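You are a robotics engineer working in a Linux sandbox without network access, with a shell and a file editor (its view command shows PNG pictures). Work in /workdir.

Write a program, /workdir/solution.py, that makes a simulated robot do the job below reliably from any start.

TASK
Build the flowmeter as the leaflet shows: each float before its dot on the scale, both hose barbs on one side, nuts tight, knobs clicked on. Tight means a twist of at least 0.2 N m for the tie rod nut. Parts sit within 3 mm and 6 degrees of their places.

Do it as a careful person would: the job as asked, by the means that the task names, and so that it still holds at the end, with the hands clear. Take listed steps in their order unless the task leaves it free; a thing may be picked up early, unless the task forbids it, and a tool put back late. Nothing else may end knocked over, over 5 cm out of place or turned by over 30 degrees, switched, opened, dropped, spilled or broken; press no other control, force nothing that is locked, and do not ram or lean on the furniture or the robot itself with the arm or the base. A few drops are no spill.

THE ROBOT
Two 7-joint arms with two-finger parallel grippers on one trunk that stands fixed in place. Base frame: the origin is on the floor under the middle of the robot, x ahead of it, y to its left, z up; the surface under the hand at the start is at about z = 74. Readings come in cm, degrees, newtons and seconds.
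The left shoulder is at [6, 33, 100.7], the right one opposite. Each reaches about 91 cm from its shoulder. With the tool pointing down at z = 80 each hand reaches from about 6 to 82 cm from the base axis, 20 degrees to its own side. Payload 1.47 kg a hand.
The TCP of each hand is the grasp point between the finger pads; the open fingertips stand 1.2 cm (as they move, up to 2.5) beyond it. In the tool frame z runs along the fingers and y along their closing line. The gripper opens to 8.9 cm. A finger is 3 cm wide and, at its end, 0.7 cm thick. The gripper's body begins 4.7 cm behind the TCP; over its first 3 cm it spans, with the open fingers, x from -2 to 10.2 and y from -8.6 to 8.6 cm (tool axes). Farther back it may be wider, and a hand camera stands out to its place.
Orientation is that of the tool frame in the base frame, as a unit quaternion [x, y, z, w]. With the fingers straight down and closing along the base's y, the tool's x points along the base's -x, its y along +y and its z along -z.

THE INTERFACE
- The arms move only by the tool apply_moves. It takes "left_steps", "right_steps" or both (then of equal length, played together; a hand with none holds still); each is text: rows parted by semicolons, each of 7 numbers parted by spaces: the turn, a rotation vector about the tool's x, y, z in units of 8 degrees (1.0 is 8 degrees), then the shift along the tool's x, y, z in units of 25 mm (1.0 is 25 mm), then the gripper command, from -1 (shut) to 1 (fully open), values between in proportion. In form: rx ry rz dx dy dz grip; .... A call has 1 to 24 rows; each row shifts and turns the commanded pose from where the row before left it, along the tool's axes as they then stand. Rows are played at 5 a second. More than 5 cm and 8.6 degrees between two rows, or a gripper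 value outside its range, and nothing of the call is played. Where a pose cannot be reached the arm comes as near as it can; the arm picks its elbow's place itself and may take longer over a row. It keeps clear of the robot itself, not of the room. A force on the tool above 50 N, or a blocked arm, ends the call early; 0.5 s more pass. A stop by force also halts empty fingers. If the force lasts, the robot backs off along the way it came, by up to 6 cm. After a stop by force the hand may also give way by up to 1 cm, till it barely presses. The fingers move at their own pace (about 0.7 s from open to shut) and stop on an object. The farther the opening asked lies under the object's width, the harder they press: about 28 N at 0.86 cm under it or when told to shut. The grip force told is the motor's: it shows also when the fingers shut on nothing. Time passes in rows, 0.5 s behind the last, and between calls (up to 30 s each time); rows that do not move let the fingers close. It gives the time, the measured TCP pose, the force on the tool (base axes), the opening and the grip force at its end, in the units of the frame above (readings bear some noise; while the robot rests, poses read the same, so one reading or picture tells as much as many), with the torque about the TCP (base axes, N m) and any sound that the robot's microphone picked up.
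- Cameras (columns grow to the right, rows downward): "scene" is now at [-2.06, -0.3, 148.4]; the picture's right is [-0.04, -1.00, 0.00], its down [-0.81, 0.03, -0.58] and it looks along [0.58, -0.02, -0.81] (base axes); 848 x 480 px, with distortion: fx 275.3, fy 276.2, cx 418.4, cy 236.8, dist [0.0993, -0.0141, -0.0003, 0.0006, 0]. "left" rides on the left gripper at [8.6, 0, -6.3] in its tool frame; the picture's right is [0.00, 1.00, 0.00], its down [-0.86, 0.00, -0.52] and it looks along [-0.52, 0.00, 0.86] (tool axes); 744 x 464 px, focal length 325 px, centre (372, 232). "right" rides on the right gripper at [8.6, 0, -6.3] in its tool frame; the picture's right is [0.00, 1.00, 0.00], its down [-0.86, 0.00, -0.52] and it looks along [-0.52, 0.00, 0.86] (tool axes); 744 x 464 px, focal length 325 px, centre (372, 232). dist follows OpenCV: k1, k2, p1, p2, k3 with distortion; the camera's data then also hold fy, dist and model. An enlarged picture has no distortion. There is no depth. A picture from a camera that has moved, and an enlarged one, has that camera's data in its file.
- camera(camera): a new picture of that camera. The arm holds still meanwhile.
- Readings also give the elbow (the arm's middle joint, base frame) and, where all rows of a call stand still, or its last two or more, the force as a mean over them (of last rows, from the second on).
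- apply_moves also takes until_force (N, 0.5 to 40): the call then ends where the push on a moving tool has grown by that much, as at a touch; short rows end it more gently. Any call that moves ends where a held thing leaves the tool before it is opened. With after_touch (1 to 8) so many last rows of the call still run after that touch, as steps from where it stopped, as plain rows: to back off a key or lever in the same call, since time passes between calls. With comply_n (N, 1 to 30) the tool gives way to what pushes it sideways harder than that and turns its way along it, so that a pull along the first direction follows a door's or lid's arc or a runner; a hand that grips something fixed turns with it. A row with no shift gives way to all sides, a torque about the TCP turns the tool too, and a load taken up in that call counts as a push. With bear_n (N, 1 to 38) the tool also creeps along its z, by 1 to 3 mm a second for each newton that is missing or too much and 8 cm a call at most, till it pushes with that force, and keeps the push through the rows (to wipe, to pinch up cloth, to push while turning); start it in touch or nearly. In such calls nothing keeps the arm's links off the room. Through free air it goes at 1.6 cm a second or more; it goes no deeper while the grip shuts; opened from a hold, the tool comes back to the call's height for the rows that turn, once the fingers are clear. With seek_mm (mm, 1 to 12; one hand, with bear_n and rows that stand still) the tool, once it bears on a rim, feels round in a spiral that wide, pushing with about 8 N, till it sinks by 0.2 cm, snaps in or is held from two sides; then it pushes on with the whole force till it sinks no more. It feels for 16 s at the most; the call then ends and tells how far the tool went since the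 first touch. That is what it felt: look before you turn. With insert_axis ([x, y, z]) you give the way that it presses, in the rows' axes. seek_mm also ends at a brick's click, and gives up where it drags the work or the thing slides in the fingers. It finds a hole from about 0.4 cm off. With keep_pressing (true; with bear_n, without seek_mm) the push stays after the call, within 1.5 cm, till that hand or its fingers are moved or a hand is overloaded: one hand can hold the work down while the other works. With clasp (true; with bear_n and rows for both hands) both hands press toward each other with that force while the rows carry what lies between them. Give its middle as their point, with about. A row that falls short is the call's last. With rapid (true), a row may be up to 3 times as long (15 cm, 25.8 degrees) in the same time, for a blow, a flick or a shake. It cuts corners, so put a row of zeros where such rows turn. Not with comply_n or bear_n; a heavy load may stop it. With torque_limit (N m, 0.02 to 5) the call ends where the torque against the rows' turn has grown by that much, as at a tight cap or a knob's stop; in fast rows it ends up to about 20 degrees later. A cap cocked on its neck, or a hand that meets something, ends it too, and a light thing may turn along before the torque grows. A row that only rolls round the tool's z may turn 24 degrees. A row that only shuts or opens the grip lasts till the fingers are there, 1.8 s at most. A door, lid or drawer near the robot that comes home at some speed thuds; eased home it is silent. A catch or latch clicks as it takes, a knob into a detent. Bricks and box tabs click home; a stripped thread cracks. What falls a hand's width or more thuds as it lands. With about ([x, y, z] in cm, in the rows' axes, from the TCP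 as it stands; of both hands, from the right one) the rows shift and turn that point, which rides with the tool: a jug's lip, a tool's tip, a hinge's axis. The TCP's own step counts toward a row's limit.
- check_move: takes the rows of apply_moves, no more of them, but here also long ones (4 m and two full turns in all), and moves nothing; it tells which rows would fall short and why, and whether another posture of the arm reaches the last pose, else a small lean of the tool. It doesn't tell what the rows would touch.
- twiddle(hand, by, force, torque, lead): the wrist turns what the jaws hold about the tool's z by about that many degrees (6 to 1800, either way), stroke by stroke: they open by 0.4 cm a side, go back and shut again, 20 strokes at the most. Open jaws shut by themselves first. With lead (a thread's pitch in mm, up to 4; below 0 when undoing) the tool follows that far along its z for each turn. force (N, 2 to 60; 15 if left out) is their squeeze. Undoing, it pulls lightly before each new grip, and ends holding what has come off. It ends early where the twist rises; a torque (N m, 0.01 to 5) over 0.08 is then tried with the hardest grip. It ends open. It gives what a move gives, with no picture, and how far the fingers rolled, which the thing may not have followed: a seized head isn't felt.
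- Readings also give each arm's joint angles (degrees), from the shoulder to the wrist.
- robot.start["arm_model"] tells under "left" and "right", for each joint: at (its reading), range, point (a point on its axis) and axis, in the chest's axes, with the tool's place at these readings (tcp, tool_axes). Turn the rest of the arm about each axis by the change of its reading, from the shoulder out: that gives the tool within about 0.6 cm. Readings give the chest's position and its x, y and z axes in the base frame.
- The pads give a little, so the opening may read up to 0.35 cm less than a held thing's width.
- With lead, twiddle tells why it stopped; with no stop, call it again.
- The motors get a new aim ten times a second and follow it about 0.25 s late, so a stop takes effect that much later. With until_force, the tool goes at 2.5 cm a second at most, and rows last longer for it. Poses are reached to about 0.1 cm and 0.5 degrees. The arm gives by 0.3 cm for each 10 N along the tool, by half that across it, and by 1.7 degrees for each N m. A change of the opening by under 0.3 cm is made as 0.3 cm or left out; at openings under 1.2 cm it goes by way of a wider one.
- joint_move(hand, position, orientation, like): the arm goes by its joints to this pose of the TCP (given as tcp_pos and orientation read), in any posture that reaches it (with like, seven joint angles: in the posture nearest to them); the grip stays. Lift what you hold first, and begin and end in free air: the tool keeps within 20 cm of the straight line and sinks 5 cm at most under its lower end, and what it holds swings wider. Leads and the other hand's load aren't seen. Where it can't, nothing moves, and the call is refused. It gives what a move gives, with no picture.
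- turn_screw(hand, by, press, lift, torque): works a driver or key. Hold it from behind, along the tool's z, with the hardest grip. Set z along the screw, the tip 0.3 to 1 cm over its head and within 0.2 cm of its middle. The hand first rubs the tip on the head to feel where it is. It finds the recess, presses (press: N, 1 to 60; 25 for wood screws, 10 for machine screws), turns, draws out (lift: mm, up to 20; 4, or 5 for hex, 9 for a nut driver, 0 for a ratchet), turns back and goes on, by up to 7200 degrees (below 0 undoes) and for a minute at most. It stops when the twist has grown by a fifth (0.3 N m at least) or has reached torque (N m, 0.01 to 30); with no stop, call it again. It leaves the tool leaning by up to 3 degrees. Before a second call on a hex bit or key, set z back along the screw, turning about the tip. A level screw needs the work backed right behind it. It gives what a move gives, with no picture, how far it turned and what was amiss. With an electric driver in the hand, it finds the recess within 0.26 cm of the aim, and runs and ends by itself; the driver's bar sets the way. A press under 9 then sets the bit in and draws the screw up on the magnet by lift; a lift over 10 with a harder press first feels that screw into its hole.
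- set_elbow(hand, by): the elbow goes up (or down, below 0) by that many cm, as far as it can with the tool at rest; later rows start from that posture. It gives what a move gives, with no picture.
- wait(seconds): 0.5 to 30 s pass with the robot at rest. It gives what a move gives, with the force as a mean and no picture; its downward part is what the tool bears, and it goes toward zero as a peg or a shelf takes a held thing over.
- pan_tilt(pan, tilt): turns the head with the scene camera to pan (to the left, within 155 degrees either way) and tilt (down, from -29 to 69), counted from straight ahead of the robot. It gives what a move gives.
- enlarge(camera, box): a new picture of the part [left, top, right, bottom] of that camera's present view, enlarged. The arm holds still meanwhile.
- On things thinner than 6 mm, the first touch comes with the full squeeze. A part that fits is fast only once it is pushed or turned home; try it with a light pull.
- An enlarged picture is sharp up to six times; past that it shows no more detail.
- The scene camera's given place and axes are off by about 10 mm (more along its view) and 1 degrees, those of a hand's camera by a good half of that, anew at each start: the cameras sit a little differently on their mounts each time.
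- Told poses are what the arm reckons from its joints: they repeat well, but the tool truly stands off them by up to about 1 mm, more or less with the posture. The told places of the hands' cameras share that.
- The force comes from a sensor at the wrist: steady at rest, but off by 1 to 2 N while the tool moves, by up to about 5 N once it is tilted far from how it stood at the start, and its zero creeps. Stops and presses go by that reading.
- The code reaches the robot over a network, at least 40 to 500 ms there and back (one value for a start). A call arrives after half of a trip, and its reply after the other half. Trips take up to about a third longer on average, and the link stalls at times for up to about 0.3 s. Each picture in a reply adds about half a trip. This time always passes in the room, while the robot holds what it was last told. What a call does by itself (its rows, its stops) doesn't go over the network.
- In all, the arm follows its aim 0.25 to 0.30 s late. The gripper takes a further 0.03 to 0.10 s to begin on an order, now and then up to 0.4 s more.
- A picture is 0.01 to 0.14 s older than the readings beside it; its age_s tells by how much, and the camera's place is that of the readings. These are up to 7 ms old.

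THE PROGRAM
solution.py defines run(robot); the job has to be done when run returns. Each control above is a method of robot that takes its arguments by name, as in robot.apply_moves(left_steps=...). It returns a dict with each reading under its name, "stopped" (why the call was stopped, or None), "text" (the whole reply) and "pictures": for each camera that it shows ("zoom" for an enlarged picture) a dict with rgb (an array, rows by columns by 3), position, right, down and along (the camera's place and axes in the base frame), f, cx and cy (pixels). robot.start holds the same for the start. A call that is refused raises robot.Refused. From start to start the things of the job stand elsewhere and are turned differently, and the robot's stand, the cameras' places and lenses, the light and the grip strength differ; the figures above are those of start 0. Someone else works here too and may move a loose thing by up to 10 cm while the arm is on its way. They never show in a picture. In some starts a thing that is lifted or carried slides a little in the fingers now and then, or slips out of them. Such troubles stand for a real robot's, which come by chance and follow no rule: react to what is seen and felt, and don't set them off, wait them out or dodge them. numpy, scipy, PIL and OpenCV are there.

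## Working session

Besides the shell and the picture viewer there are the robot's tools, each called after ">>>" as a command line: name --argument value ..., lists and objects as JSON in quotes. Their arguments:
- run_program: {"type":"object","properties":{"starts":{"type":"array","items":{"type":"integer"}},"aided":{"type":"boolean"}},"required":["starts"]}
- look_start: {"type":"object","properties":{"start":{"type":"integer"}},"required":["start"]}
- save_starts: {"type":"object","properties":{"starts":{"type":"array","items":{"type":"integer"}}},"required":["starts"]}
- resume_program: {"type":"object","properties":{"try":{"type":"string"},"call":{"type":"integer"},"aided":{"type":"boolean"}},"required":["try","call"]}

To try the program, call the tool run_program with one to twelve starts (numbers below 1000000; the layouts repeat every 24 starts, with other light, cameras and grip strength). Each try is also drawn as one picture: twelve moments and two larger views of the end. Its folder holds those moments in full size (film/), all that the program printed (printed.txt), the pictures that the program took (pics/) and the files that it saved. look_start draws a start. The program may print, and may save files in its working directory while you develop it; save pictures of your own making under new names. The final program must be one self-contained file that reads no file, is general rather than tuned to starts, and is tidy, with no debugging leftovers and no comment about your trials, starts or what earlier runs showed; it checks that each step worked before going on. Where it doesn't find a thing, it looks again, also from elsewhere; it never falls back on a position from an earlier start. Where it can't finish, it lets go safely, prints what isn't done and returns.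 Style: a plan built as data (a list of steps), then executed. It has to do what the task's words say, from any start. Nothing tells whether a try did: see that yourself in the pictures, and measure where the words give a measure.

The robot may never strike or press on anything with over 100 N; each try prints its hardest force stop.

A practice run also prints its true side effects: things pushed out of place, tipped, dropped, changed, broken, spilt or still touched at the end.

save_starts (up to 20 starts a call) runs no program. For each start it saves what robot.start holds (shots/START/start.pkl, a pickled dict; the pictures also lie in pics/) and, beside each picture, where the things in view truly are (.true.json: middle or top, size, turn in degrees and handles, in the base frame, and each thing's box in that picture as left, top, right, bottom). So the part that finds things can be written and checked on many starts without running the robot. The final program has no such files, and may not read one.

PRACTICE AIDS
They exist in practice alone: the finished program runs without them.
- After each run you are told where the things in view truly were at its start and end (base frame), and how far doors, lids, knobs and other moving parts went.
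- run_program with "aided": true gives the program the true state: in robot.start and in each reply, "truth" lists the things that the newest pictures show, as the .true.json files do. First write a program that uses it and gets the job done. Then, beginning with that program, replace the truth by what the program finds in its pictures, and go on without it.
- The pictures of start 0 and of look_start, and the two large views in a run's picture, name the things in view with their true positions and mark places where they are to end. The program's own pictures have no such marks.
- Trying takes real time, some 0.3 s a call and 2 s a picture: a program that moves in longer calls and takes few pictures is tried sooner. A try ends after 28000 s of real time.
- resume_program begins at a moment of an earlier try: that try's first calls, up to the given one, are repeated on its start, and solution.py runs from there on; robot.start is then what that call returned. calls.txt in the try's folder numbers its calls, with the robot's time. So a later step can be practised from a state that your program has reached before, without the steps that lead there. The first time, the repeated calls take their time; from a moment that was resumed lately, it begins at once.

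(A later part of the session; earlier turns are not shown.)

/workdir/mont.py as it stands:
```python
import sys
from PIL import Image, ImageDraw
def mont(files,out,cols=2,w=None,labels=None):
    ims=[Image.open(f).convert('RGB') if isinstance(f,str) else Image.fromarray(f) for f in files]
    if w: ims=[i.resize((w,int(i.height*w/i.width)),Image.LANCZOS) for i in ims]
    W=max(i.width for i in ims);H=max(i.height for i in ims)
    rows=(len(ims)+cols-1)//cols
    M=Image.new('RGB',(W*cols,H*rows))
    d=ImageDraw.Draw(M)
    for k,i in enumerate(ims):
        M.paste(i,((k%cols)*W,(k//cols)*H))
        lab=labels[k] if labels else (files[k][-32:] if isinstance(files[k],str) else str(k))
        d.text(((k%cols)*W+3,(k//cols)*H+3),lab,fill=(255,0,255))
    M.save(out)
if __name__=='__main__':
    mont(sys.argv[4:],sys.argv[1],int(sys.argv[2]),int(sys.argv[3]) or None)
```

```bash
cd /workdir && cat build.py dev/hooks.py dev/fake.py dev/drops.py dev/exp1.py dev/exp2.py dev/ed.py dev/stats.py; ls runs/018_start61 runs/018_start61/film
```

```text
"""build.py [final] [first=STEP] [last=STEP] [skip=a,b] [from=RUNDIR]"""
import glob,sys,pickle,base64,zlib,re
o=dict(a.split('=') if '=' in a else (a,1) for a in sys.argv[1:])
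s=''.join(open(f).read() for f in sorted(glob.glob('/workdir/src/[0-9]*.py')))
if 'final' in o:
    s=s.replace("    steps = begin(builder, PLAN)  # DEV\n","").replace("for step in steps:","for step in PLAN:").replace("enumerate(steps)","enumerate(PLAN)")
    s=''.join(l for l in s.splitlines(True) if not l.rstrip().endswith('# DEV'))
else:
    res=None
    if 'from' in o:
        d=pickle.load(open(glob.glob('/workdir/runs/'+o['from']+'*/rec.pkl')[0],'rb'))['states'][o['first']]; res=base64.b64encode(zlib.compress(pickle.dumps(d))).decode(); print('resume at call',d['calls'])
    s+=open('/workdir/dev/hooks.py').read()+'RESUME, FIRST, LAST, SKIP = %r, %r, %r, %r\n'%(res,o.get('first'),o.get('last'),[k for k in o.get('skip','').split(',') if k])
if 'with' in o:
    s+=''.join(open('/workdir/dev/%s.py'%k).read() for k in o['with'].split(','))
open('/workdir/solution.py','w').write(s); compile(s,'s','exec'); print(len(s.splitlines()),'lines')


# DEV hooks
import pickle, base64, zlib, time, builtins, traceback
np.set_printoptions(precision=2, suppress=True, linewidth=200)
_B = [None]; _REC = []; _LOG = []; _LOGGING = [False]
def extra(reply):
    return [l[:120] for l in reply['text'].split('\n') if l and not l.startswith(('left', 'right', 'time_s', 'chest', 'head pan'))]
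def _fmt(a):
    if isinstance(a, Fit): return 'sup %.2f/%d' % (a.support, a.tested)
    if isinstance(a, Transfer): return '%s %s cost %.1f lean %.0f/%.0f pick %s hdg %.0f/%.0f hold %s to %s' % (a.arm.side, a.thing.kind.name, a.cost, lean_of(a.pick), lean_of(a.place), a.pick[:3, 3], heading_of(a.pick[:3, 0]), heading_of(a.place[:3, 0]), a.hold[:3, 3], a.place[:3, 3])
    if isinstance(a, np.ndarray) and a.shape == (4, 4): return '%s rot %s' % (a[:3, 3], rotation_vector(a).round(1))
    return str(a)
def _stamp():
    return '[%d %.0fs]' % (len(_REC), _B[0].link.readings['time_s']) if _B[0] else ''
def log(*a):
    line = ' '.join(['  ', _stamp(), *map(_fmt, a)])
    _LOG.append(line)
    if _LOGGING[0]: builtins.print(line)
def print(*a, **k):
    if _B[0]:
        _LOG.append('!! ' + _stamp() + ' ' + ' '.join(map(str, a))); a = (_stamp(), *a)
    builtins.print(*a, **k)
_KINDS = {k.name: k for k in SMALL + LARGE + [TUBE, SCALE, GUARD]}
def _dump(b, full=True):
    T = b.bench.things; seats = [s.seat for s in PLAN]
    ix = lambda t: next((k for k, o in enumerate(T) if o is t), None)
    return dict(calls=len(_REC), things=[(t.kind.name, t.pose.copy(), ix(t.on), next((k for k, s in enumerate(seats) if s and s.place == t.seat.place), None) if t.seat else None, t.lost, t.fallen) for t in T],
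                bare=np.packbits(b.bench.bare) if full else None, rim=b.bench.rim, dots={x: k.name for x, k in b.bench.dots.items()}, ahead=b.ahead,
                loads=[a.load and (a.load.kind.name, a.load.pose.copy()) for a in b.arms],
                arms=[dict(aim=a.aim, opening=a.opening, parked=a.parked, mount=a.mount, table=a.table, lens=a.lens) for a in b.arms])
def _load(b, d):
    T = [Thing(_KINDS[n], p, None, None if s is None else PLAN[s].seat, *l) for n, p, o, s, *l in d['things']]
    for t, e in zip(T, d['things']): t.on = None if e[2] is None else T[e[2]]
    b.bench.things = T; b.bench.rim = d['rim']; b.bench.dots = {x: _KINDS[n] for x, n in d.get('dots', {}).items()}; b.ahead = d['ahead']; b.watch = None
    if d['bare'] is not None: b.bench.bare = np.unpackbits(d['bare'])[:len(GROUND)] > 0
    for a, e in zip(b.arms, d['arms']): a.__dict__.update(e)
_STATES = {}
def mark(b, step):
    _STATES[step.name] = _dump(b)
    _LOG.append('== %s  call %d  t %.0f cpu %.0f' % (step.name, len(_REC), b.link.readings['time_s'], time.process_time()))
_call = Link.call
def _rec_call(self, control, **kw):
    r = _call(self, control, **kw)
    e = {k: v for k, v in r.items() if k not in ('pictures', 'arm_model')}
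    e['pictures'] = {c: {**{k: v for k, v in p.items() if k != 'rgb'}, 'sum': int(np.asarray(p['rgb'], np.int64).sum())} for c, p in r.get('pictures', {}).items()}
    _REC.append(dict(control=control, kw=kw, reply=e, aims=[a.aim for a in _B[0].arms], state=_dump(_B[0], False) if control in ('camera', 'enlarge') else None))
    x = [l for l in extra(r) if control in ('apply_moves', 'set_elbow', 'joint_move') and 'changed by as much' not in l]
    if x: log('  robot:', x)
    return r
Link.call = _rec_call
def begin(b, plan):
    _B[0] = b
    if RESUME:
        d = pickle.loads(zlib.decompress(base64.b64decode(RESUME))); _load(b, d)
    names = [s.name for s in plan]
    return [s for s in plan[names.index(FIRST) if FIRST else 0:names.index(LAST) + 1 if LAST else None] if not any(s.name.startswith(k) for k in SKIP)]
_run = run
def run(robot):
    t = time.process_time()
    try:
        _run(robot)
    except Exception:
        print(traceback.format_exc()[-900:])
    finally:
        b = _B[0]; _STATES['end'] = _dump(b)
        print('END cpu %.0f' % (time.process_time() - t))
        start = {k: v for k, v in robot.start.items() if k != 'pictures'}
        open('log.txt', 'w').write('\n'.join(_LOG) + '\n')
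        pickle.dump(dict(start=start, calls=_REC, states=_STATES, opts=(RESUME, FIRST, LAST, SKIP)), open('rec.pkl', 'wb'))
def told(b, kind):
    T = [t for t in b.link.readings.get('truth', []) if kind.name in t['name']]
    return 'TRUTH %s' % [(t['centre'], t['tilt']) for t in T] if T else ''
exec(open('/workdir/dev/common.py').read())
KINDS={k.name:k for k in SMALL+LARGE}
class FakeArm:
    def __init__(s,S,h):
        s.side=h; s.chain=Chain(S['arm_model'][h],frame(S['chest position'],np.array(S['chest axes']).T)); s.posture=np.array([0,10,0,100,0,80,0.]); s.aim=s.chain.forward(s.posture[None])[0][0]; s.parked=True; s.load=None
def layout(n):
    L,rim=pickle.load(open('/workdir/tmp/benches.pkl','rb'))[n]; B=Bench(); B.rim=rim; B.bare=B.inland(GROUND)>0
    for name,p in L:
        k=KINDS[name]; t=Thing(k,p)
        if k.colour and any(o.kind.colour and np.linalg.norm(o.middle-t.middle)<2 for o in B.things): continue
        B.things+=[t]+[Thing(h,p@q,t) for h,q in k.holds]
    S=shot(n); return B,[FakeArm(S,h) for h in('left','right')]
def plot(B,arms,extra=(),title=''):
    s=4; im=np.full((100*s,150*s,3),255,np.uint8); P=lambda p:np.round(np.stack([(75-p[...,1])*s,(90-p[...,0])*s],-1)).astype(np.int32)
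    for u in P(GROUND[B.inland(GROUND)>0]): cv2.circle(im,tuple(map(int,u)),2,(235,225,200),-1)
    for a in arms:
        for r in(62,66): cv2.circle(im,tuple(map(int,P(a.chain.shoulder))),r*s,(200,200,255),1)
        cv2.circle(im,tuple(map(int,P(a.chain.shoulder))),10*s,(100,100,100),1)
    for t in B.things:
        col=tuple(map(int,PAL[t.kind.colour])) if t.kind.colour not in(0,WHITE) else (120,120,120)
        for h in t.kind.shape.hulls: cv2.polylines(im,[cv2.convexHull(P(carry(t.pose,h)))],True,col,1,cv2.LINE_AA)
    for sh,p,col in extra:
        for h in sh.hulls: cv2.polylines(im,[cv2.convexHull(P(carry(p,h)))],True,col,1,cv2.LINE_AA)
    cv2.putText(im,title,(5,40),0,.7,(0,0,0),1); return im
class FakeRobot:
    class Refused(Exception): pass
    def __init__(s,start): s.start=start
def cell_at(R,call,st='end'):
    """a Builder with the readings after that call and the state named (or that of a picture call)"""
    S=dict(R.r['start']); b=Builder(FakeRobot(S))
    for c in R.calls[:call]: b.link.readings.update(c['reply'])
    full=R.states['end']; _load(b,full)
    if st!='end':
        d=R.states[st] if isinstance(st,str) else R.calls[st-1]['state']; bare=b.bench.bare; _load(b,d); b.bench.bare=bare
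        for a,l in zip(b.arms,d['loads']): a.load=l and Thing(_KINDS[l[0]],l[1])
    for a in b.arms: a.aim=a.pose
    return b

# DEV: lets a load go in mid-carry, to try the recovery
import random
_STEP = [None]
_mark = mark
def mark(b, step):
    _STEP[0] = step.name; _mark(b, step)
_follow = Arm.follow
def _drop_follow(self, *legs, step=4.5):
    share = DROPS.get(_STEP[0])
    if not (self.load and len(legs) == 3 and share is not None):
        return _follow(self, *legs, step=step)
    del DROPS[_STEP[0]]
    start, targets = self.aim, []
    for leg in legs:
        if len(leg) > 1 or max(np.divide(apart(self.aim, leg[0]), (0.05, 0.3))) > 1:
            targets += [self.aim] * bool(targets) + self.rows_along(leg, step); self.aim = targets[-1]
    self.aim = start
    k = int(share * len(targets)); targets = (targets + [targets[-1]] * 4)[:k + 3]
    if len(targets) > 24:
        self.play(targets[:-24]); k -= len(targets) - 24; targets = targets[-24:]
    rows = []
    for n, target in enumerate(targets):
        change, self.aim = inverse(self.aim) @ target, target
        opening = 0.0 if n < k else self.load.kind.release
        rows.append(" ".join(f"{x:.6f}" for x in (*rotation_vector(change) / 8, *change[:3, 3] / 2.5, 2 * opening / FULL_OPENING - 1)))
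    at = targets[min(k + 1, len(targets) - 1)] @ self.load.pose
    print('DROP', self.load.kind.name, 'share %.2f' % share, 'at', at[:3, 3] - TABLE * Z, 'in base', carry(inverse(_B[0].bench.one(BASE).pose), at[:3, 3]))
    self.link.call("apply_moves", **{f"{self.side}_steps": ";".join(rows)})
    self.grip(0.0); self.aim = self.pose; _B[0].dropped = at
    raise Setback("the held thing left the tool")
Arm.follow = _drop_follow
DROPS = {}

def _run(robot):
    b = Builder(robot); _B[0] = b; rnd = random.Random(int(robot.start['left_tcp_pos'][0] * 1000))
    b.look_round(); b.draw_near(); base = b.bench.one(BASE)
    for step in PLAN[2:-1]:
        seat = step.seat if step.seat.kind else replace(step.seat, kind=FLOATS[COLUMNS.index(step.seat.place[0])])
        mark(b, step); DROPS[step.name] = rnd.uniform(0.1, 1.0); b.dropped = None; b.planner.shunned = []
        if not b.bench.loose(seat.kind): continue
        try: b.place(seat)
        except Setback as e: print(step.name, e)
        for arm in b.arms:
            if b.dropped is not None and arm.load:
                arm.load = None
                try:
                    b.link.call('wait', seconds=3)
                    pose = b.planner.lookout(arm, b.dropped[:3, 3] * (1, 1, 0) + (TABLE + 20) * Z); b.travel(arm, pose, 1.5); arm.look()
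                    print('SEEN', len(_REC), [(t.get('centre'), t.get('tilt')) for t in b.link.readings.get('truth', []) if seat.kind.name.split()[-1] in t['name']])
                except Setback as e: print('look', e)
            arm.load = None
            try: arm.back_off()
            except Setback: pass
    b.stand_back()

def _run(robot):
    b = Builder(robot); _B[0] = b; rnd = random.Random(int(robot.start['left_tcp_pos'][0] * 1000) + SEED)
    steps = begin(b, PLAN); failed = []
    for step in steps:
        if step.seat and (step.seat.kind is None or step.seat.kind.round) and rnd.random() < CHANCE:
            DROPS[step.name] = rnd.uniform(0.1, 1.0)
        if step.seat and step.seat.into in (CUP, TUBE) and not any(t.kind is step.seat.into and t.seat and t.seat.place[0] == step.seat.place[0] for t in b.bench.things):
            continue
        if not carry_out(b, step):
            print('FAILED', step.name); failed.append(step.name); b.give_up()
            kind = step.seat and (step.seat.kind or b.bench.dots[step.seat.place[0]])
            if kind: STOCK[kind] -= not b.accounted_for(kind)
    print('failed:', failed)
ATTEMPTS = 5; SEED = 0; CHANCE = 0.7
def sub(f,a,b,n=1):
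    f='/workdir/src/'+[x for x in __import__('os').listdir('/workdir/src') if x.startswith(f)][0] if len(f)==2 else f
    s=open(f).read(); assert s.count(a)>=1,(f,a); assert n==0 or s.count(a)==1,('many',f,a); open(f,'w').write(s.replace(a,b))
import sys,glob,re,numpy as np,collections
np.set_printoptions(precision=2,suppress=True,linewidth=200)
S=collections.defaultdict(list); num=lambda s:[float(x) for x in s.split()]
for pre in sys.argv[1:]:
  for f in sorted(glob.glob('/workdir/runs/'+pre+'*/log.txt')):
    kind=None; fresh=False
    for l in open(f):
        if m:=re.search(r'\] grip (.*?) ([\d.]+) ',l): kind=m[1].split()[-1]; fresh=True; nf=0; S['width',kind].append([float(m[2])])
        if m:=re.search(r'\] (hold|verify|mouth|inspect|refit) (.*?) sup ([\d.]+)/(\d+) \[(.*?)\] rot \[(.*?)\]',l):
            if m[1]=='hold':
                if not fresh: continue
                fresh=False
            S[m[1],m[2].split()[-1]].append([float(m[3])]+num(m[5])+num(m[6]))
        if m:=re.search(r'\] examine (.*?) sup ([\d.]+)',l): S['examine',m[1].split()[-1]].append([float(m[2])])
        if m:=re.search(r'felt \[(.*?)\]',l):
            nf+=1
            if nf==1: S['felt',kind].append(num(m[1]))
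for k in sorted(S):
    a=np.array(S[k]); 
    if k[0]=='felt': print(*k,len(a),'z',np.sort(a[:,2])[[0,len(a)//2]],np.sort(a[:,2])[-6:],'xy sd',a[:,:2].std(0))
    elif a.shape[1]==1: print(*k,len(a),np.sort(a[:,0])[[0,len(a)//2,-1]])
    else: print(*k,len(a),'sup',np.sort(a[:,0])[:3],np.median(a[:,0]).round(2),'med',np.median(a[:,1:],0),'mad',1.5*np.median(abs(a[:,1:]-np.median(a[:,1:],0)),0),'max',abs(a[:,1:]).max(0))
runs/018_start61:
calls.txt
film
film.png
log.txt
pics
printed.txt
rec.pkl
solution.py

runs/018_start61/film:
00_0s.png
01_62s.png
02_123s.png
03_179s.png
04_284s.png
05_447s.png
06_696s.png
07_915s.png
08_1141s.png
09_1342s.png
10_1661s.png
11_2033s.png
```

```bash
cd /workdir && for d in runs/018_*; do echo "== $d"; cat $d/printed.txt | cut -c1-160 | uniq -c | head -20; done
```

```text
== runs/018_start49
      1 [491 1305s] The flowmeter is built.
      1 [491 1305s] END cpu 180
== runs/018_start51
      1 [509 1512s] The flowmeter is built.
      1 [509 1512s] END cpu 200
== runs/018_start53
      1 [26 66s] seal cup 1: the left hand did not arrive: stopped in row 13 (left hand): the held thing left the tool; the commanded pose is now the measured one
      1 [356 900s] nut 2: the nut has slipped out of the fingers
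      1 [522 1397s] The flowmeter is built.
      1 [522 1397s] END cpu 199
== runs/018_start54
      1 [392 1067s] knob 2: the knob is not where it was
      1 [457 1180s] The flowmeter is built.
      1 [457 1180s] END cpu 149
== runs/018_start58
      1 [282 593s] valve block: the right hand did not arrive: it fell short
      1 [283 595s] valve block: the right hand did not arrive: it fell short
      1 [487 1276s] The flowmeter is built.
      1 [487 1276s] END cpu 149
== runs/018_start59
      1 [271 573s] float stop 3: the float stop is not where it was
      1 [372 785s] valve block: the left hand did not arrive: stopped in row 9 (left hand): the held thing left the tool; the commanded pose is now the measured one
      1 [606 1545s] The flowmeter is built.
      1 [606 1545s] END cpu 220
== runs/018_start61
      1 [25 56s] seal cup 1: the seal cup is not where it was
      1 [52 106s] seal cup 2: the right hand did not arrive: stopped in row 4 (right hand): the held thing left the tool; the commanded pose is now the measured one
      1 [251 501s] float stop 3: the left hand did not arrive: stopped in row 14 (left hand): the held thing left the tool; the commanded pose is now the measured one
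      1 [273 550s] float stop 3: the right hand did not arrive: stopped in row 6 (right hand): the held thing left the tool; the commanded pose is now the measured one
      1 [331 663s] float stop 3: the float stop does not go in
      1 [379 748s] float stop 3: the float stop does not go in
      1 [456 905s] scale plate: the right hand did not arrive: stopped in row 13 (right hand): the held thing left the tool; the commanded pose is now the measured one
      1 [489 996s] scale plate: no scale plate is to be found
      1 [521 1092s] scale plate: no scale plate is to be found
      1 [553 1213s] scale plate: no scale plate is to be found
      1 [585 1332s] scale plate: no scale plate is to be found
      1 [617 1450s] scale plate: no scale plate is to be found
      1 [650 1565s] scale plate: no scale plate is to be found
      1 [683 1680s] scale plate: no scale plate is to be found
      1 [716 1779s] scale plate: no scale plate is to be found
      1 [748 1860s] scale plate: no scale plate is to be found
      1 [780 1942s] scale plate: no scale plate is to be found
      1 [813 2026s] scale plate: no scale plate is to be found
      1 [814 2033s] Not done: scale plate, valve block, nut 1, nut 2, knob 1, knob 2, knob 3, stand back
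      1 [814 2033s] END cpu 730
== runs/018_start63
      1 [65 140s] seal cup 3: the right hand did not arrive: stopped in row 14 (right hand): the held thing left the tool; the commanded pose is now the measured one
      1 [209 427s] float stop 1: the left hand did not arrive: stopped in row 15 (left hand): the held thing left the tool; the commanded pose is now the measured one
      1 [273 538s] float stop 1: the float stop does not go in
      1 [325 622s] float stop 1: the float stop does not go in
      1 [622 1500s] The flowmeter is built.
      1 [622 1500s] END cpu 214
== runs/018_start66
      1 [54 135s] seal cup 2: the seal cup is not where it was
      1 [461 1332s] knob 3: the knob is not where it was
      1 [512 1436s] The flowmeter is built.
      1 [512 1436s] END cpu 169
== runs/018_start67
      1 [52 115s] seal cup 3: the right hand did not arrive: stopped in row 10 (right hand): the held thing left the tool; the commanded pose is now the measured one
      1 [268 558s] scale plate: the scale plate has slipped out of the fingers
      1 [302 654s] scale plate: no scale plate is to be found
      1 [342 776s] scale plate: no scale plate is to be found
      1 [386 910s] scale plate: no scale plate is to be found
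      1 [433 1052s] scale plate: no scale plate is to be found
      1 [474 1172s] scale plate: no scale plate is to be found
      1 [520 1320s] scale plate: no scale plate is to be found
      1 [558 1462s] scale plate: no scale plate is to be found
      1 [605 1637s] scale plate: no scale plate is to be found
      1 [669 1868s] scale plate: no scale plate is to be found
      1 [714 2019s] scale plate: no scale plate is to be found
      1 [753 2125s] scale plate: no scale plate is to be found
      1 [754 2133s] Not done: scale plate, valve block, nut 1, nut 2, knob 1, knob 2, knob 3, stand back
      1 [754 2133s] END cpu 712
== runs/018_start68
      1 [165 322s] float 3: the right hand did not arrive: stopped in row 15 (right hand): the held thing left the tool; the commanded pose is now the measured one
      1 [233 461s] float stop 3: the right hand did not arrive: stopped in row 24 (right hand): the held thing left the tool; the commanded pose is now the measured one
      1 [241 476s] float stop 3: the float stop is not where it was
      1 [352 696s] nut 1: the nut has slipped out of the fingers
      1 [408 1097s] knob 1: the right hand did not arrive: stopped in row 7 (right hand): the held thing left the tool; the commanded pose is now the measured one
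      1 [514 1300s] The flowmeter is built.
      1 [514 1300s] END cpu 170
== runs/018_start71
      1 [491 1421s] The flowmeter is built.
      1 [491 1421s] END cpu 175
```

View /workdir/runs/018_start61/film.png

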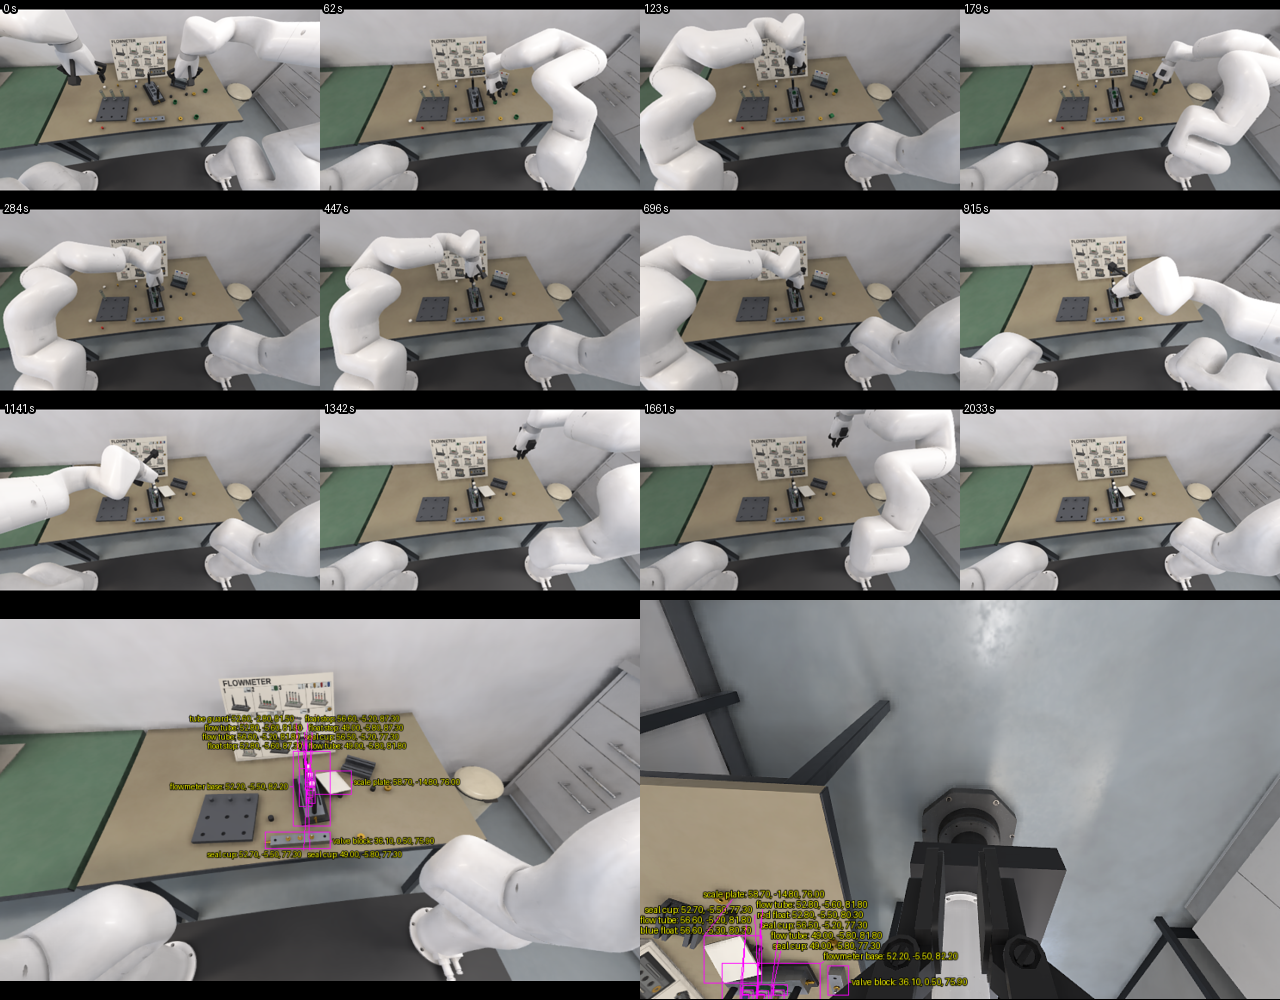

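```bash
cd /workdir && sed -n '/== float stop 3/,/!! .489/p' runs/018_start61/log.txt | cut -c1-190 | head -150
```

```text
== float stop 3  call 243  t 482 cpu 79
   [245 489s] examine float stop sup 0.83/135 [72.41  7.87 74.03] rot [0. 0. 0.] 
   [245 489s] plan left float stop cost 2.9 lean 7/7 pick [72.46  7.82 77.47] hdg -45/5 hold [-0.52  0.    3.41] to [49.13 -5.81 89.89]
   [249 496s] grip float stop 1.95 28.0 [ 0.3 -0.1  0. ]
   [250 498s] route 99 [np.float64(5.5), np.float64(18.8), np.float64(18.8)]
   [251 501s]   robot: ['stopped in row 14 (left hand): the held thing left the tool; the commanded pose is now the measured one']
!! [251 501s] float stop 3: the left hand did not arrive: stopped in row 14 (left hand): the held thing left the tool; the commanded pose is now the measured one
   [267 540s] examine float stop sup 0.86/139 [57.26  7.43 74.03] rot [0. 0. 0.] 
   [267 540s] plan right float stop cost 2.4 lean 7/8 pick [57.31  7.48 77.48] hdg 45/170 hold [-0.52  0.    3.41] to [49.01 -5.74 89.89]
   [271 546s] grip float stop 1.95 27.9 [-0.1  0.1 -0.1]
   [272 548s] route 99 [np.float64(5.5), np.float64(18.8), np.float64(18.8)]
   [273 550s]   robot: ['stopped in row 6 (right hand): the held thing left the tool; the commanded pose is now the measured one']
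!! [273 550s] float stop 3: the right hand did not arrive: stopped in row 6 (right hand): the held thing left the tool; the commanded pose is now the measured one
   [280 570s] examine float stop sup 0.59/141 [55.72  6.86 74.  ] rot [0. 0. 0.] 
   [280 570s] plan left float stop cost 2.3 lean 0/0 pick [55.72  6.86 77.42] hdg 90/-145 hold [0.   0.   3.42] to [49.08 -5.82 89.87]
   [283 576s] grip float stop 2.01 27.6 [ 0.4  0.1 -0.3]
   [284 577s] route 99 [np.float64(5.4), np.float64(18.8), np.float64(18.8)]
   [288 586s] hold float stop sup 0.67/341 [-0.14  0.01  0.08] rot [ 0.  -0.6  0. ]
   [288 586s] hold float stop sup 0.68/322 [0.02 0.02 0.03] rot [ 0.1 -5.8  0. ]
   [288 586s] refit base sup 0.92/2149 [0.02 0.   0.01] rot [0.2 0.2 0.2]
   [288 586s] mouth flow tube sup 0.91/229 [-0.01  0.    0.  ] rot [-0. -0.  0.]
   [290 594s]   felt [ 0.1  -0.12  0.7 ] [0.2 0.1 1.7]
   [294 596s] hold float stop sup 0.66/341 [-0.02 -0.    0.04] rot [ 0.  -0.6 -0. ]
   [294 596s] hold float stop sup 0.69/339 [0.14 0.   0.02] rot [ 0.1 -6.6 -0. ]
   [294 596s] refit base sup 0.92/2179 [-0.03  0.03  0.05] rot [0.  0.1 0.1]
   [294 596s] mouth flow tube sup 0.90/233 [-0.01  0.    0.  ] rot [0. 0. 0.]
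   [296 604s]   felt [ 0.04 -0.04  0.76] [-0.3  0.1  1.4]
   [300 606s] hold float stop sup 0.71/340 [ 0.01  0.   -0.  ] rot [ 0.1 -0.2  0. ]
   [300 606s] hold float stop sup 0.71/338 [0.01 0.   0.  ] rot [ 0.1 -0.3  0. ]
   [300 606s] refit base sup 0.90/2013 [-0.02 -0.05  0.03] rot [-0.1 -0.   0. ]
   [300 606s] mouth flow tube sup 0.88/262 [-0.02 -0.    0.  ] rot [-0. -0. -0.]
   [303 615s]   felt [ 0.08 -0.07  0.42] [-0.4 -0.1  1.9]
   [307 618s] hold float stop sup 0.71/339 [0. 0. 0.] rot [ 0.1 -0.2  0. ]
   [307 618s] hold float stop sup 0.71/339 [0. 0. 0.] rot [ 0.1 -0.3  0. ]
   [307 618s] refit base sup 0.91/2056 [ 0.04  0.01 -0.08] rot [ 0.1 -0.1 -0. ]
   [307 618s] mouth flow tube sup 0.88/265 [-0.01 -0.    0.  ] rot [-0.  0.  0.]
   [309 626s]   felt [ 0.09 -0.14  0.51] [0.  0.1 2.3]
   [313 629s] hold float stop sup 0.71/336 [-0.  0. -0.] rot [ 0.1 -0.  -0. ]
   [313 629s] hold float stop sup 0.71/335 [ 0.  0. -0.] rot [ 0.1 -0.1 -0. ]
   [313 629s] refit base sup 0.90/2030 [-0.02  0.01  0.02] rot [-0.  0. -0.]
   [313 629s] mouth flow tube sup 0.89/268 [-0.01 -0.01  0.  ] rot [-0. -0. -0.]
   [315 637s]   felt [ 0.13 -0.07  0.75] [-0.1 -0.1  2.1]
   [319 640s] hold float stop sup 0.71/339 [-0.  0.  0.] rot [ 0.1  0.  -0. ]
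   [319 640s] hold float stop sup 0.71/336 [-0.  0.  0.] rot [ 0.1 -0.  -0. ]
   [319 640s] refit base sup 0.90/1963 [-0.03 -0.02 -0.02] rot [-0.  0.  0.]
   [319 640s] mouth flow tube sup 0.88/279 [-0.01 -0.01  0.  ] rot [0. 0. 0.]
   [324 650s]   felt [ 0.12 -0.01  0.83] [0.  0.1 2.2]
   [328 653s] hold float stop sup 0.71/337 [ 0.01  0.   -0.01] rot [ 0.  -0.2 -0. ]
   [328 653s] hold float stop sup 0.71/337 [ 0.01  0.   -0.01] rot [ 0.1 -0.1 -0. ]
   [328 653s] refit base sup 0.90/2012 [0.03 0.02 0.01] rot [ 0.  -0.  -0.1]
   [328 653s] mouth flow tube sup 0.88/271 [-0.01 -0.01  0.  ] rot [ 0. -0. -0.]
   [330 661s]   felt [ 0.13 -0.04  0.47] [-0.4  0.1  1.9]
!! [331 663s] float stop 3: the float stop does not go in
   [332 664s] route 36 [np.float64(18.7), np.float64(18.7), np.float64(18.7)]
   [335 669s] hold float stop sup 0.69/340 [-0.01 -0.    0.01] rot [-0.   0.5 -0. ]
   [335 669s] hold float stop sup 0.69/340 [-0.01 -0.    0.  ] rot [-0.   0.5 -0. ]
   [335 669s] refit base sup 0.84/2210 [-0.01 -0.04 -0.02] rot [-0.1  0.1  0. ]
   [335 669s] mouth flow tube sup 0.90/265 [-0.   -0.01 -0.  ] rot [ 0. -0. -0.]
   [337 677s]   felt [ 0.06 -0.03  0.52] [0.1 0.  1.5]
   [341 680s] hold float stop sup 0.70/341 [-0.02 -0.    0.01] rot [-0.   0.9  0. ]
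   [341 680s] hold float stop sup 0.70/342 [-0.03  0.    0.01] rot [-0.   1.3 -0. ]
   [341 680s] refit base sup 0.85/2187 [ 0.01 -0.03  0.01] rot [-0.1  0.1 -0.1]
   [341 680s] mouth flow tube sup 0.90/259 [-0.   -0.01  0.  ] rot [-0.  0.  0.]
   [345 689s]   felt [ 0.03 -0.06  0.8 ] [-0.2  0.1  1.9]
   [349 692s] hold float stop sup 0.69/340 [ 0.01  0.   -0.01] rot [ 0.  -0.4  0. ]
   [349 692s] hold float stop sup 0.68/340 [ 0.02  0.   -0.01] rot [ 0.  -0.8  0. ]
   [349 692s] refit base sup 0.85/2183 [-0.02  0.01 -0.02] rot [0.1 0.  0.1]
   [349 692s] mouth flow tube sup 0.90/260 [-0.   -0.01  0.  ] rot [-0.  0.  0.]
   [354 702s]   felt [ 0.11 -0.07  0.52] [ 0.1 -0.1  1.9]
   [358 705s] hold float stop sup 0.71/341 [ 0. -0.  0.] rot [-0.  -0.2  0. ]
   [358 705s] hold float stop sup 0.71/341 [ 0. -0. -0.] rot [-0.  -0.1  0. ]
   [358 705s] refit base sup 0.84/2201 [0.01 0.02 0.  ] rot [-0. -0.  0.]
   [358 705s] mouth flow tube sup 0.90/265 [-0.   -0.01  0.  ] rot [-0.  0. -0.]
   [360 712s]   felt [ 0.02 -0.03  0.52] [ 0.1 -0.3  0.9]
   [364 715s] hold float stop sup 0.70/341 [ 0.01  0.   -0.01] rot [-0.  -0.2 -0. ]
   [364 715s] hold float stop sup 0.70/341 [ 0.02  0.   -0.01] rot [ 0.  -0.1  0. ]
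   [364 715s] refit base sup 0.84/2202 [ 0.    0.02 -0.  ] rot [0.1 0.  0. ]
   [364 715s] mouth flow tube sup 0.89/262 [-0.   -0.01  0.  ] rot [-0. -0.  0.]
   [366 725s]   felt [ 0.01 -0.02  0.49] [ 0.3 -0.1  1.7]
   [370 727s] hold float stop sup 0.69/303 [ 0.01 -0.   -0.  ] rot [-0.  -0.1 -0. ]
   [370 727s] hold float stop sup 0.69/303 [ 0.02 -0.   -0.02] rot [-0.  0. -0.]
   [370 727s] refit base sup 0.84/2195 [-0.04 -0.01  0.03] rot [-0.   0.1 -0. ]
   [370 727s] mouth flow tube sup 0.89/264 [-0.   -0.01  0.  ] rot [-0.  0. -0.]
   [372 736s]   felt [ 0.05 -0.11  0.78] [-0.2  0.   1.5]
   [376 738s] hold float stop sup 0.67/303 [-0. -0. -0.] rot [-0.   0.3 -0. ]
   [376 738s] hold float stop sup 0.67/303 [-0.   -0.   -0.01] rot [-0.   0.5 -0. ]
   [376 738s] refit base sup 0.84/2191 [ 0.    0.01 -0.01] rot [ 0. -0. -0.]
   [376 738s] mouth flow tube sup 0.90/265 [ 0.   -0.01  0.  ] rot [-0. -0.  0.]
   [378 747s]   felt [ 0.08 -0.16  0.46] [0.  0.4 2. ]
!! [379 748s] float stop 3: the float stop does not go in
   [379 748s] route 99 [np.float64(18.6), np.float64(5.9), np.float64(5.9)]
   [383 756s] hold float stop sup 0.70/293 [ 0.03 -0.01 -0.07] rot [-0.1  0.6  0. ]
   [383 756s] hold float stop sup 0.70/300 [ 0.18 -0.04 -0.19] rot [-0.1 -2.7 -0. ]
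   [388 765s]   felt [0.05 0.02 0.07] [0.3 0.2 0.2]
   [392 773s] examine float stop sup 0.51/144 [55.14 42.49 74.  ] rot [0. 0. 0.] 
   [394 778s] crossing 0.39751655848421236 [54.8  42.33 75.55]
   [398 786s] crossing 0.38136620886178574 [54.8  42.61 75.45]
   [399 786s] fallen float stop (np.float64(0.9), 60) (np.float64(0.89), 60) (np.float64(0.44), 135) (np.float64(0.46), 131) (np.float64(0.5), 90) (np.float64(0.5), 90) (np.float64(0.38), 18
   [399 786s] study float stop sup 0.90/463 [55.   42.5  75.09] 60 
   [399 786s] plan left float stop cost 7.1 lean 30/30 pick [55.5  42.54 77.86] hdg 5/-70 hold [0.49 0.   3.44] to [48.29 -3.76 89.16]
   [402 797s] inspect float stop sup 0.94/260 [ 0.02 -0.03 -0.04] rot [ 0.2  0.3 -0. ]
   [402 797s] plan left float stop cost 6.3 lean 30/30 pick [55.5  42.5  77.82] hdg 5/-70 hold [0.49 0.   3.44] to [48.29 -3.76 89.16]
   [405 803s] grip float stop 1.95 27.7 [-0.2 -0.4 -0.1]
   [406 804s] route 99 [np.float64(5.9), np.float64(19.0), np.float64(18.1)]
   [410 813s] hold float stop sup 0.82/253 [-0.05 -0.01 -0.08] rot [ 0.1 -0.3  0. ]
   [410 813s] hold float stop sup 0.82/253 [-0.05 -0.01 -0.09] rot [ 0.1 -0.3  0. ]
   [410 813s] refit base sup 0.85/2874 [ 0.02 -0.04  0.02] rot [-0.3 -0.2 -0.3]
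   [410 813s] mouth flow tube sup 0.81/104 [-0.01  0.03  0.  ] rot [ 0.  0. -0.]
   [412 822s]   felt [ 0.07  0.01 -0.01] [0.  0.  3.3]
   [415 825s] verify float stop sup 0.79/170 [ 0.03 -0.09 -0.  ] rot [0.  0.4 0. ]
== tube guard  call 415  t 825 cpu 167
   [421 840s] refit stand sup 0.86/959 [ 0.03 -0.23 -0.05] rot [0.  0.  0.1]
   [421 840s] plan right tube guard cost 2.8 lean 0/0 pick [ 64.39 -23.35  85.57] hdg 60/5 hold [-1.9   0.   11.02] to [54.51 -2.65 87.28]
   [427 848s] grip tube guard 0.4 25.5 [0.2 0.3 0.4]
   [428 851s] route 99 [np.float64(16.1), np.float64(26.2), np.float64(16.9)]
   [432 858s] refit base sup 0.83/1793 [ 0.16 -0.01 -0.06] rot [0.1 0.  0.2]
   [435 867s]   square [ 1.28 -0.52 -0.04] [0.  0.5 1. ]
   [442 877s]   lead-in [ 0.    0.02 -0.52] -1.0 [0.  0.3 0.2] [-0.07  0.04 -0.03]
   [444 882s]   felt [ 0.11 -0.02 -0.03] [-0.4 -0.1  0.3]
   [448 888s] refit base sup 0.80/1562 [-0.01  0.04 -0.07] rot [-0.2  0.  -0.2]
   [449 888s] verify tube guard sup 0.75/157 [ 0.02  0.02 -0.05] rot [ 0.3 -0.4  0.2]
== scale plate  call 449  t 888 cpu 173
   [451 894s] refit stand sup 0.95/579 [ 0.   -0.01 -0.03] rot [-0.1  0.  -0. ]
   [451 894s] plan right scale plate cost 2.9 lean 0/0 pick [ 67.32 -29.46  85.54] hdg 60/5 hold [ 1.9   0.   11.02] to [51.   -8.4  87.15]
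   [454 899s] grip scale plate 0.4 25.9 [-0.4  0.4  0.7]
   [455 902s] route 99 [np.float64(16.0), np.float64(18.1), np.float64(16.7)]
   [456 905s]   robot: ['stopped in row 13 (right hand): the held thing left the tool; the commanded pose is now the measured one']
!! [456 905s] scale plate: the right hand did not arrive: stopped in row 13 (right hand): the held thing left the tool; the commanded pose is now the measured one
!! [489 996s] scale plate: no scale plate is to be found
```

```bash
cd /workdir && ls runs | sed 's/_start.*//' | uniq -c | tr '\n' ' '; grep -l "DROP" runs/*/printed.txt; grep -A2 -E "DROP (tube guard|scale|valve)" runs/*/printed.txt | cut -c1-200; cat dev/common.py; ls runs/018_start61/pics | tail -5
```

```text
      1 003      12 004       1 005       1 006       1 007       1 008       1 009       1 010       1 011       1 012       4 013       6 014      12 015       4 016       4 017      12 018 runs/016_start1/printed.txt
runs/016_start3/printed.txt
runs/016_start5/printed.txt
runs/016_start6/printed.txt
runs/017_start11/printed.txt
runs/017_start13/printed.txt
runs/017_start19/printed.txt
runs/016_start1/printed.txt:[175 380s] DROP tube guard share 0.95 at [54.54 -3.28  5.8 ] in base [-0.  -2.7  5.8]
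runs/016_start1/printed.txt-[177 387s] tube guard the held thing left the tool
runs/016_start1/printed.txt-[181 394s] SEEN 181 [([62.9, 2.8, 74.2], 90)]
runs/016_start1/printed.txt:[188 410s] DROP scale plate share 0.55 at [ 44.93 -16.42   1.51] in base [-6.6  12.18  1.51]
runs/016_start1/printed.txt-[190 416s] scale plate the held thing left the tool
runs/016_start1/printed.txt-[193 422s] SEEN 193 [([43.9, -14.0, 75.5], 76)]
runs/016_start1/printed.txt:[200 434s] DROP valve block share 0.40 at [43.74 -7.01  7.91] in base [2.15 8.52 7.91]
runs/016_start1/printed.txt-[202 437s] valve block the held thing left the tool
runs/016_start1/printed.txt-[205 442s] SEEN 205 [([42.1, -5.3, 78.1], 2)]
--
runs/016_start3/printed.txt:[173 431s] DROP tube guard share 0.35 at [ 45.53 -13.32   3.68] in base [15.06 -8.21  3.68]
runs/016_start3/printed.txt-[175 436s] tube guard the held thing left the tool
runs/016_start3/printed.txt-[178 441s] SEEN 178 [([45.1, -16.0, 79.3], 0)]
runs/016_start3/printed.txt:[185 457s] DROP scale plate share 0.29 at [ 59.32 -17.     1.58] in base [18.82  5.56  1.58]
runs/016_start3/printed.txt-[187 460s] scale plate the held thing left the tool
runs/016_start3/printed.txt-[190 466s] SEEN 190 [([64.4, -18.6, 74.2], 90)]
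runs/016_start3/printed.txt:[196 480s] DROP valve block share 0.28 at [41.   -2.96  5.08] in base [  4.67 -12.69   5.08]
runs/016_start3/printed.txt-[198 485s] valve block the held thing left the tool
runs/016_start3/printed.txt-[201 491s] SEEN 201 [([38.4, -3.6, 76.9], 7)]
--
runs/016_start5/printed.txt:[189 410s] DROP tube guard share 0.98 at [45.73 14.26  5.8 ] in base [-0.  -2.7  5.8]
runs/016_start5/printed.txt-[191 417s] tube guard the held thing left the tool
runs/016_start5/printed.txt-[194 422s] SEEN 194 [([44.0, 14.2, 78.1], 64)]
runs/016_start5/printed.txt:[200 436s] DROP scale plate share 0.19 at [44.22 -5.26  1.64] in base [19.55 -1.77  1.64]
runs/016_start5/printed.txt-[202 439s] scale plate the held thing left the tool
runs/016_start5/printed.txt-[205 445s] SEEN 205 [([41.5, -0.6, 74.9], 90)]
runs/016_start5/printed.txt:[213 459s] DROP valve block share 0.58 at [40.43 13.89 10.31] in base [ 1.02 -7.91 10.31]
runs/016_start5/printed.txt-[215 464s] valve block the held thing left the tool
runs/016_start5/printed.txt-[218 469s] SEEN 218 [([39.8, 13.0, 76.2], 73)]
--
runs/016_start6/printed.txt:[196 442s] DROP tube guard share 0.73 at [ 48.68 -11.26  11.99] in base [-0.72  2.71 11.99]
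runs/016_start6/printed.txt-[198 448s] tube guard the held thing left the tool
runs/016_start6/printed.txt-[201 454s] SEEN 201 [([43.8, -10.3, 77.5], 66)]
runs/016_start6/printed.txt:[207 468s] DROP scale plate share 0.32 at [ 45.72 -37.49   1.52] in base [-23.73  15.65   1.52]
runs/016_start6/printed.txt-[209 473s] scale plate the held thing left the tool
runs/016_start6/printed.txt-[212 478s] SEEN 212 [([41.9, -41.8, 74.2], 90)]
runs/016_start6/printed.txt:[218 492s] DROP valve block share 0.47 at [ 36.14 -10.99   5.19] in base [ 4.41 14.16  5.19]
runs/016_start6/printed.txt-[220 497s] valve block the held thing left the tool
runs/016_start6/printed.txt-[223 502s] SEEN 223 [([32.4, -13.0, 77.1], 8)]
import sys,pickle,glob,json,time,os
sys.path.insert(0,'/workdir')
from mont import mont
for f in sorted(glob.glob('/workdir/src/[0-9]*.py')):
    exec(compile(open(f).read(),f,'exec'))
exec(compile(open('/workdir/dev/hooks.py').read(),'/workdir/dev/hooks.py','exec')); RESUME=FIRST=LAST=None; SKIP=[]
np.set_printoptions(precision=3,suppress=True,linewidth=160)
def draw(view,items,col=(255,0,255),im=None):
    im=view.picture.rgb.copy() if im is None else im
    for shape,pose in items:
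        _,px,n=view.outline(shape,pose,spacing=4)
        for u in px: cv2.circle(im,(int(round(u[0]*16)),int(round(u[1]*16))),10,col,-1,cv2.LINE_AA,4)
    return im
PAL=np.zeros((256,3),np.uint8)
for c,v in ((TAN,(190,160,120)),(GREY,(120,120,130)),(DARK,(30,30,30)),(WHITE,(255,255,255)),(GREEN,(0,200,0)),(BLUE,(0,60,255)),(RED,(255,0,0)),(GOLD,(255,220,0))): PAL[c]=v
PAL[0]=(120,0,120)
def toolpose(st,h): return frame(st[h+'_tcp_pos'],Rotation.from_quat(st[h+'_orientation']).as_matrix())
def shot(n): return pickle.load(open(f'/workdir/shots/{n}/start.pkl','rb'))
def truth(n):
    t=json.load(open(f'/workdir/shots/{n}/pics/000_scene.true.json')); return t['things'] if isinstance(t,dict) else t
def geofit(items,G,x,sp,fixed=(),reaches=(8,6,4,3,3,2.5,2,2),gs=.15):
    """items(x) -> [(view, shapefn, pose)]"""
    keys=[k for k in G if k not in fixed]; nx=len(x); x=np.array(x,float)
    from scipy.spatial import cKDTree
    for reach in reaches:
        M=[]
        for v,sf,p in items(x):
            s=sf(G);eye=carry(inverse(p),v.eye); step=max(5/v.scale(carry(p,s.middle)),s.radius/100)
            pts,px,n=v.outline(s,p); off,cl=v.nearest_edges(px,n,reach)
            idx=cKDTree(s.edges(eye,step)[0]).query(pts)[1]
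            M.append((eye,step,idx,n,(px*n).sum(1)+off,cl,pts))
        def res(x,g=None):
            return np.concatenate([(v.project(carry(p,pts if g is None else sf(g).edges(e,st)[0][idx]))*n).sum(1)-fo for (v,sf,p),(e,st,idx,n,fo,cl,pts) in zip(items(x),M)])
        r=res(x); J=np.column_stack([(res(x+1e-4*e)-r)/1e-4 for e in np.eye(nx)]+[(res(x,{**G,k:G[k]+1e-7})-r)/1e-7 for k in keys]); cl=np.concatenate([m[5] for m in M]); d=np.zeros(J.shape[1])
        P=np.r_[np.array(sp,float)**-2,np.ones(len(keys))/gs**2]
        for _ in range(8):
            W=J.T*cl/(1+((r+J@d)/(.3*reach))**2)**2/4; d=-np.linalg.solve(W@J+np.diag(P),W@r+P*np.r_[x,np.zeros(len(keys))])
        x=x+d[:nx]; G={**G,**{k:G[k]+e for k,e in zip(keys,d[nx:])}}
    print({k:round(float(v),3) for k,v in G.items()},'med',np.median(abs(r)))
    return G,x
class Run:
    def __init__(s,pre):
        s.dir=sorted(glob.glob('/workdir/runs/'+pre+'*/rec.pkl'))[0][:-8]; s.r=pickle.load(open(s.dir+'/rec.pkl','rb')); s.calls=s.r['calls']; s.states=s.r['states']
        files=[f for f in sorted(glob.glob(s.dir+'/pics/*.png'),key=lambda f:int(os.path.basename(f).split('_')[0])) if not os.path.basename(f).startswith('000_')]
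        s.files={}; k=0
        for i,c in enumerate(s.calls,1):
            if c['control'] in('camera','enlarge'): s.files[i]=files[k] if k<len(files) else None; k+=1
    def last(s,i,key):
        for c in s.calls[:i][::-1]:
            if key in c['reply']: return c['reply'][key]
        return s.r['start'][key]
    def data(s,i):
        c=s.calls[i-1]; p=dict(list(c['reply']['pictures'].values())[0]); p['rgb']=cv2.imread(s.files[i])[...,::-1]
        if int(p['rgb'].astype(np.int64).sum())!=p['sum']: print('picture differs',i,s.files[i])
        return p
    def tool(s,i,side): return frame(s.last(i,side+'_tcp_pos'),Rotation.from_quat(s.last(i,side+'_orientation')).as_matrix())
    def view(s,i):
        side=s.calls[i-1]['kw']['camera']; a=s.states['end']['arms'][side=='right']; tool=s.tool(i,side)
        v=View(Picture(s.data(i),a['table']),tool@a['mount'],[(fingers(round(s.last(i,side+'_width'),2)),tool)]); v.tool=tool; return v
    def bench(s,name='end'):
        class B: pass
        b=B(); b.bench=Bench(); b.arms=[]; _load(b,s.states[name]); return b.bench
def save(name,ims,cols=2,w=744): mont([np.ascontiguousarray(i) for i in ims],f'/workdir/tmp/{name}.png',cols,w)
def state(R,i):
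    class B: pass
    b=B(); b.bench=Bench(); b.arms=[]; s=R.calls[i-1]['state']; _load(b,s); b.loads=[l and Thing(_KINDS[l[0]],l[1]) for l in s['loads']]; return b
def over(R,i,j=None,crop=None):
    """picture of call i with the state known at picture call j"""
    v=R.view(i); b=state(R,j or i); side=R.calls[i-1]['kw']['camera']; im=draw(v,placed(b.bench.things),(0,255,255)); l=b.loads[side=='right']
    if l: im=draw(v,[(l.kind.shape,v.tool@l.pose)],(255,0,255),im)
    return im
import re
class Still:
    def __init__(s,R,c,b):
        s.side=R.calls[c-1]['kw']['camera']; s.pose=R.tool(c,s.side); s.width=R.last(c,s.side+'_width'); s.load=b.loads[s.side=='right']
def holds(pre,kind=''):
    for d in sorted(glob.glob('/workdir/runs/'+pre+'*')):
        R=Run(os.path.basename(d)); seen=set()
        for m in re.finditer(r'\[(\d+) \d+s\] hold (.*?) sup',open(d+'/log.txt').read()):
            c=int(m[1])
            if c not in seen and re.search(kind,m[2]): seen.add(c); yield R,c
874_right.png
876_right.json
876_right.png
878_right.json
878_right.png
```

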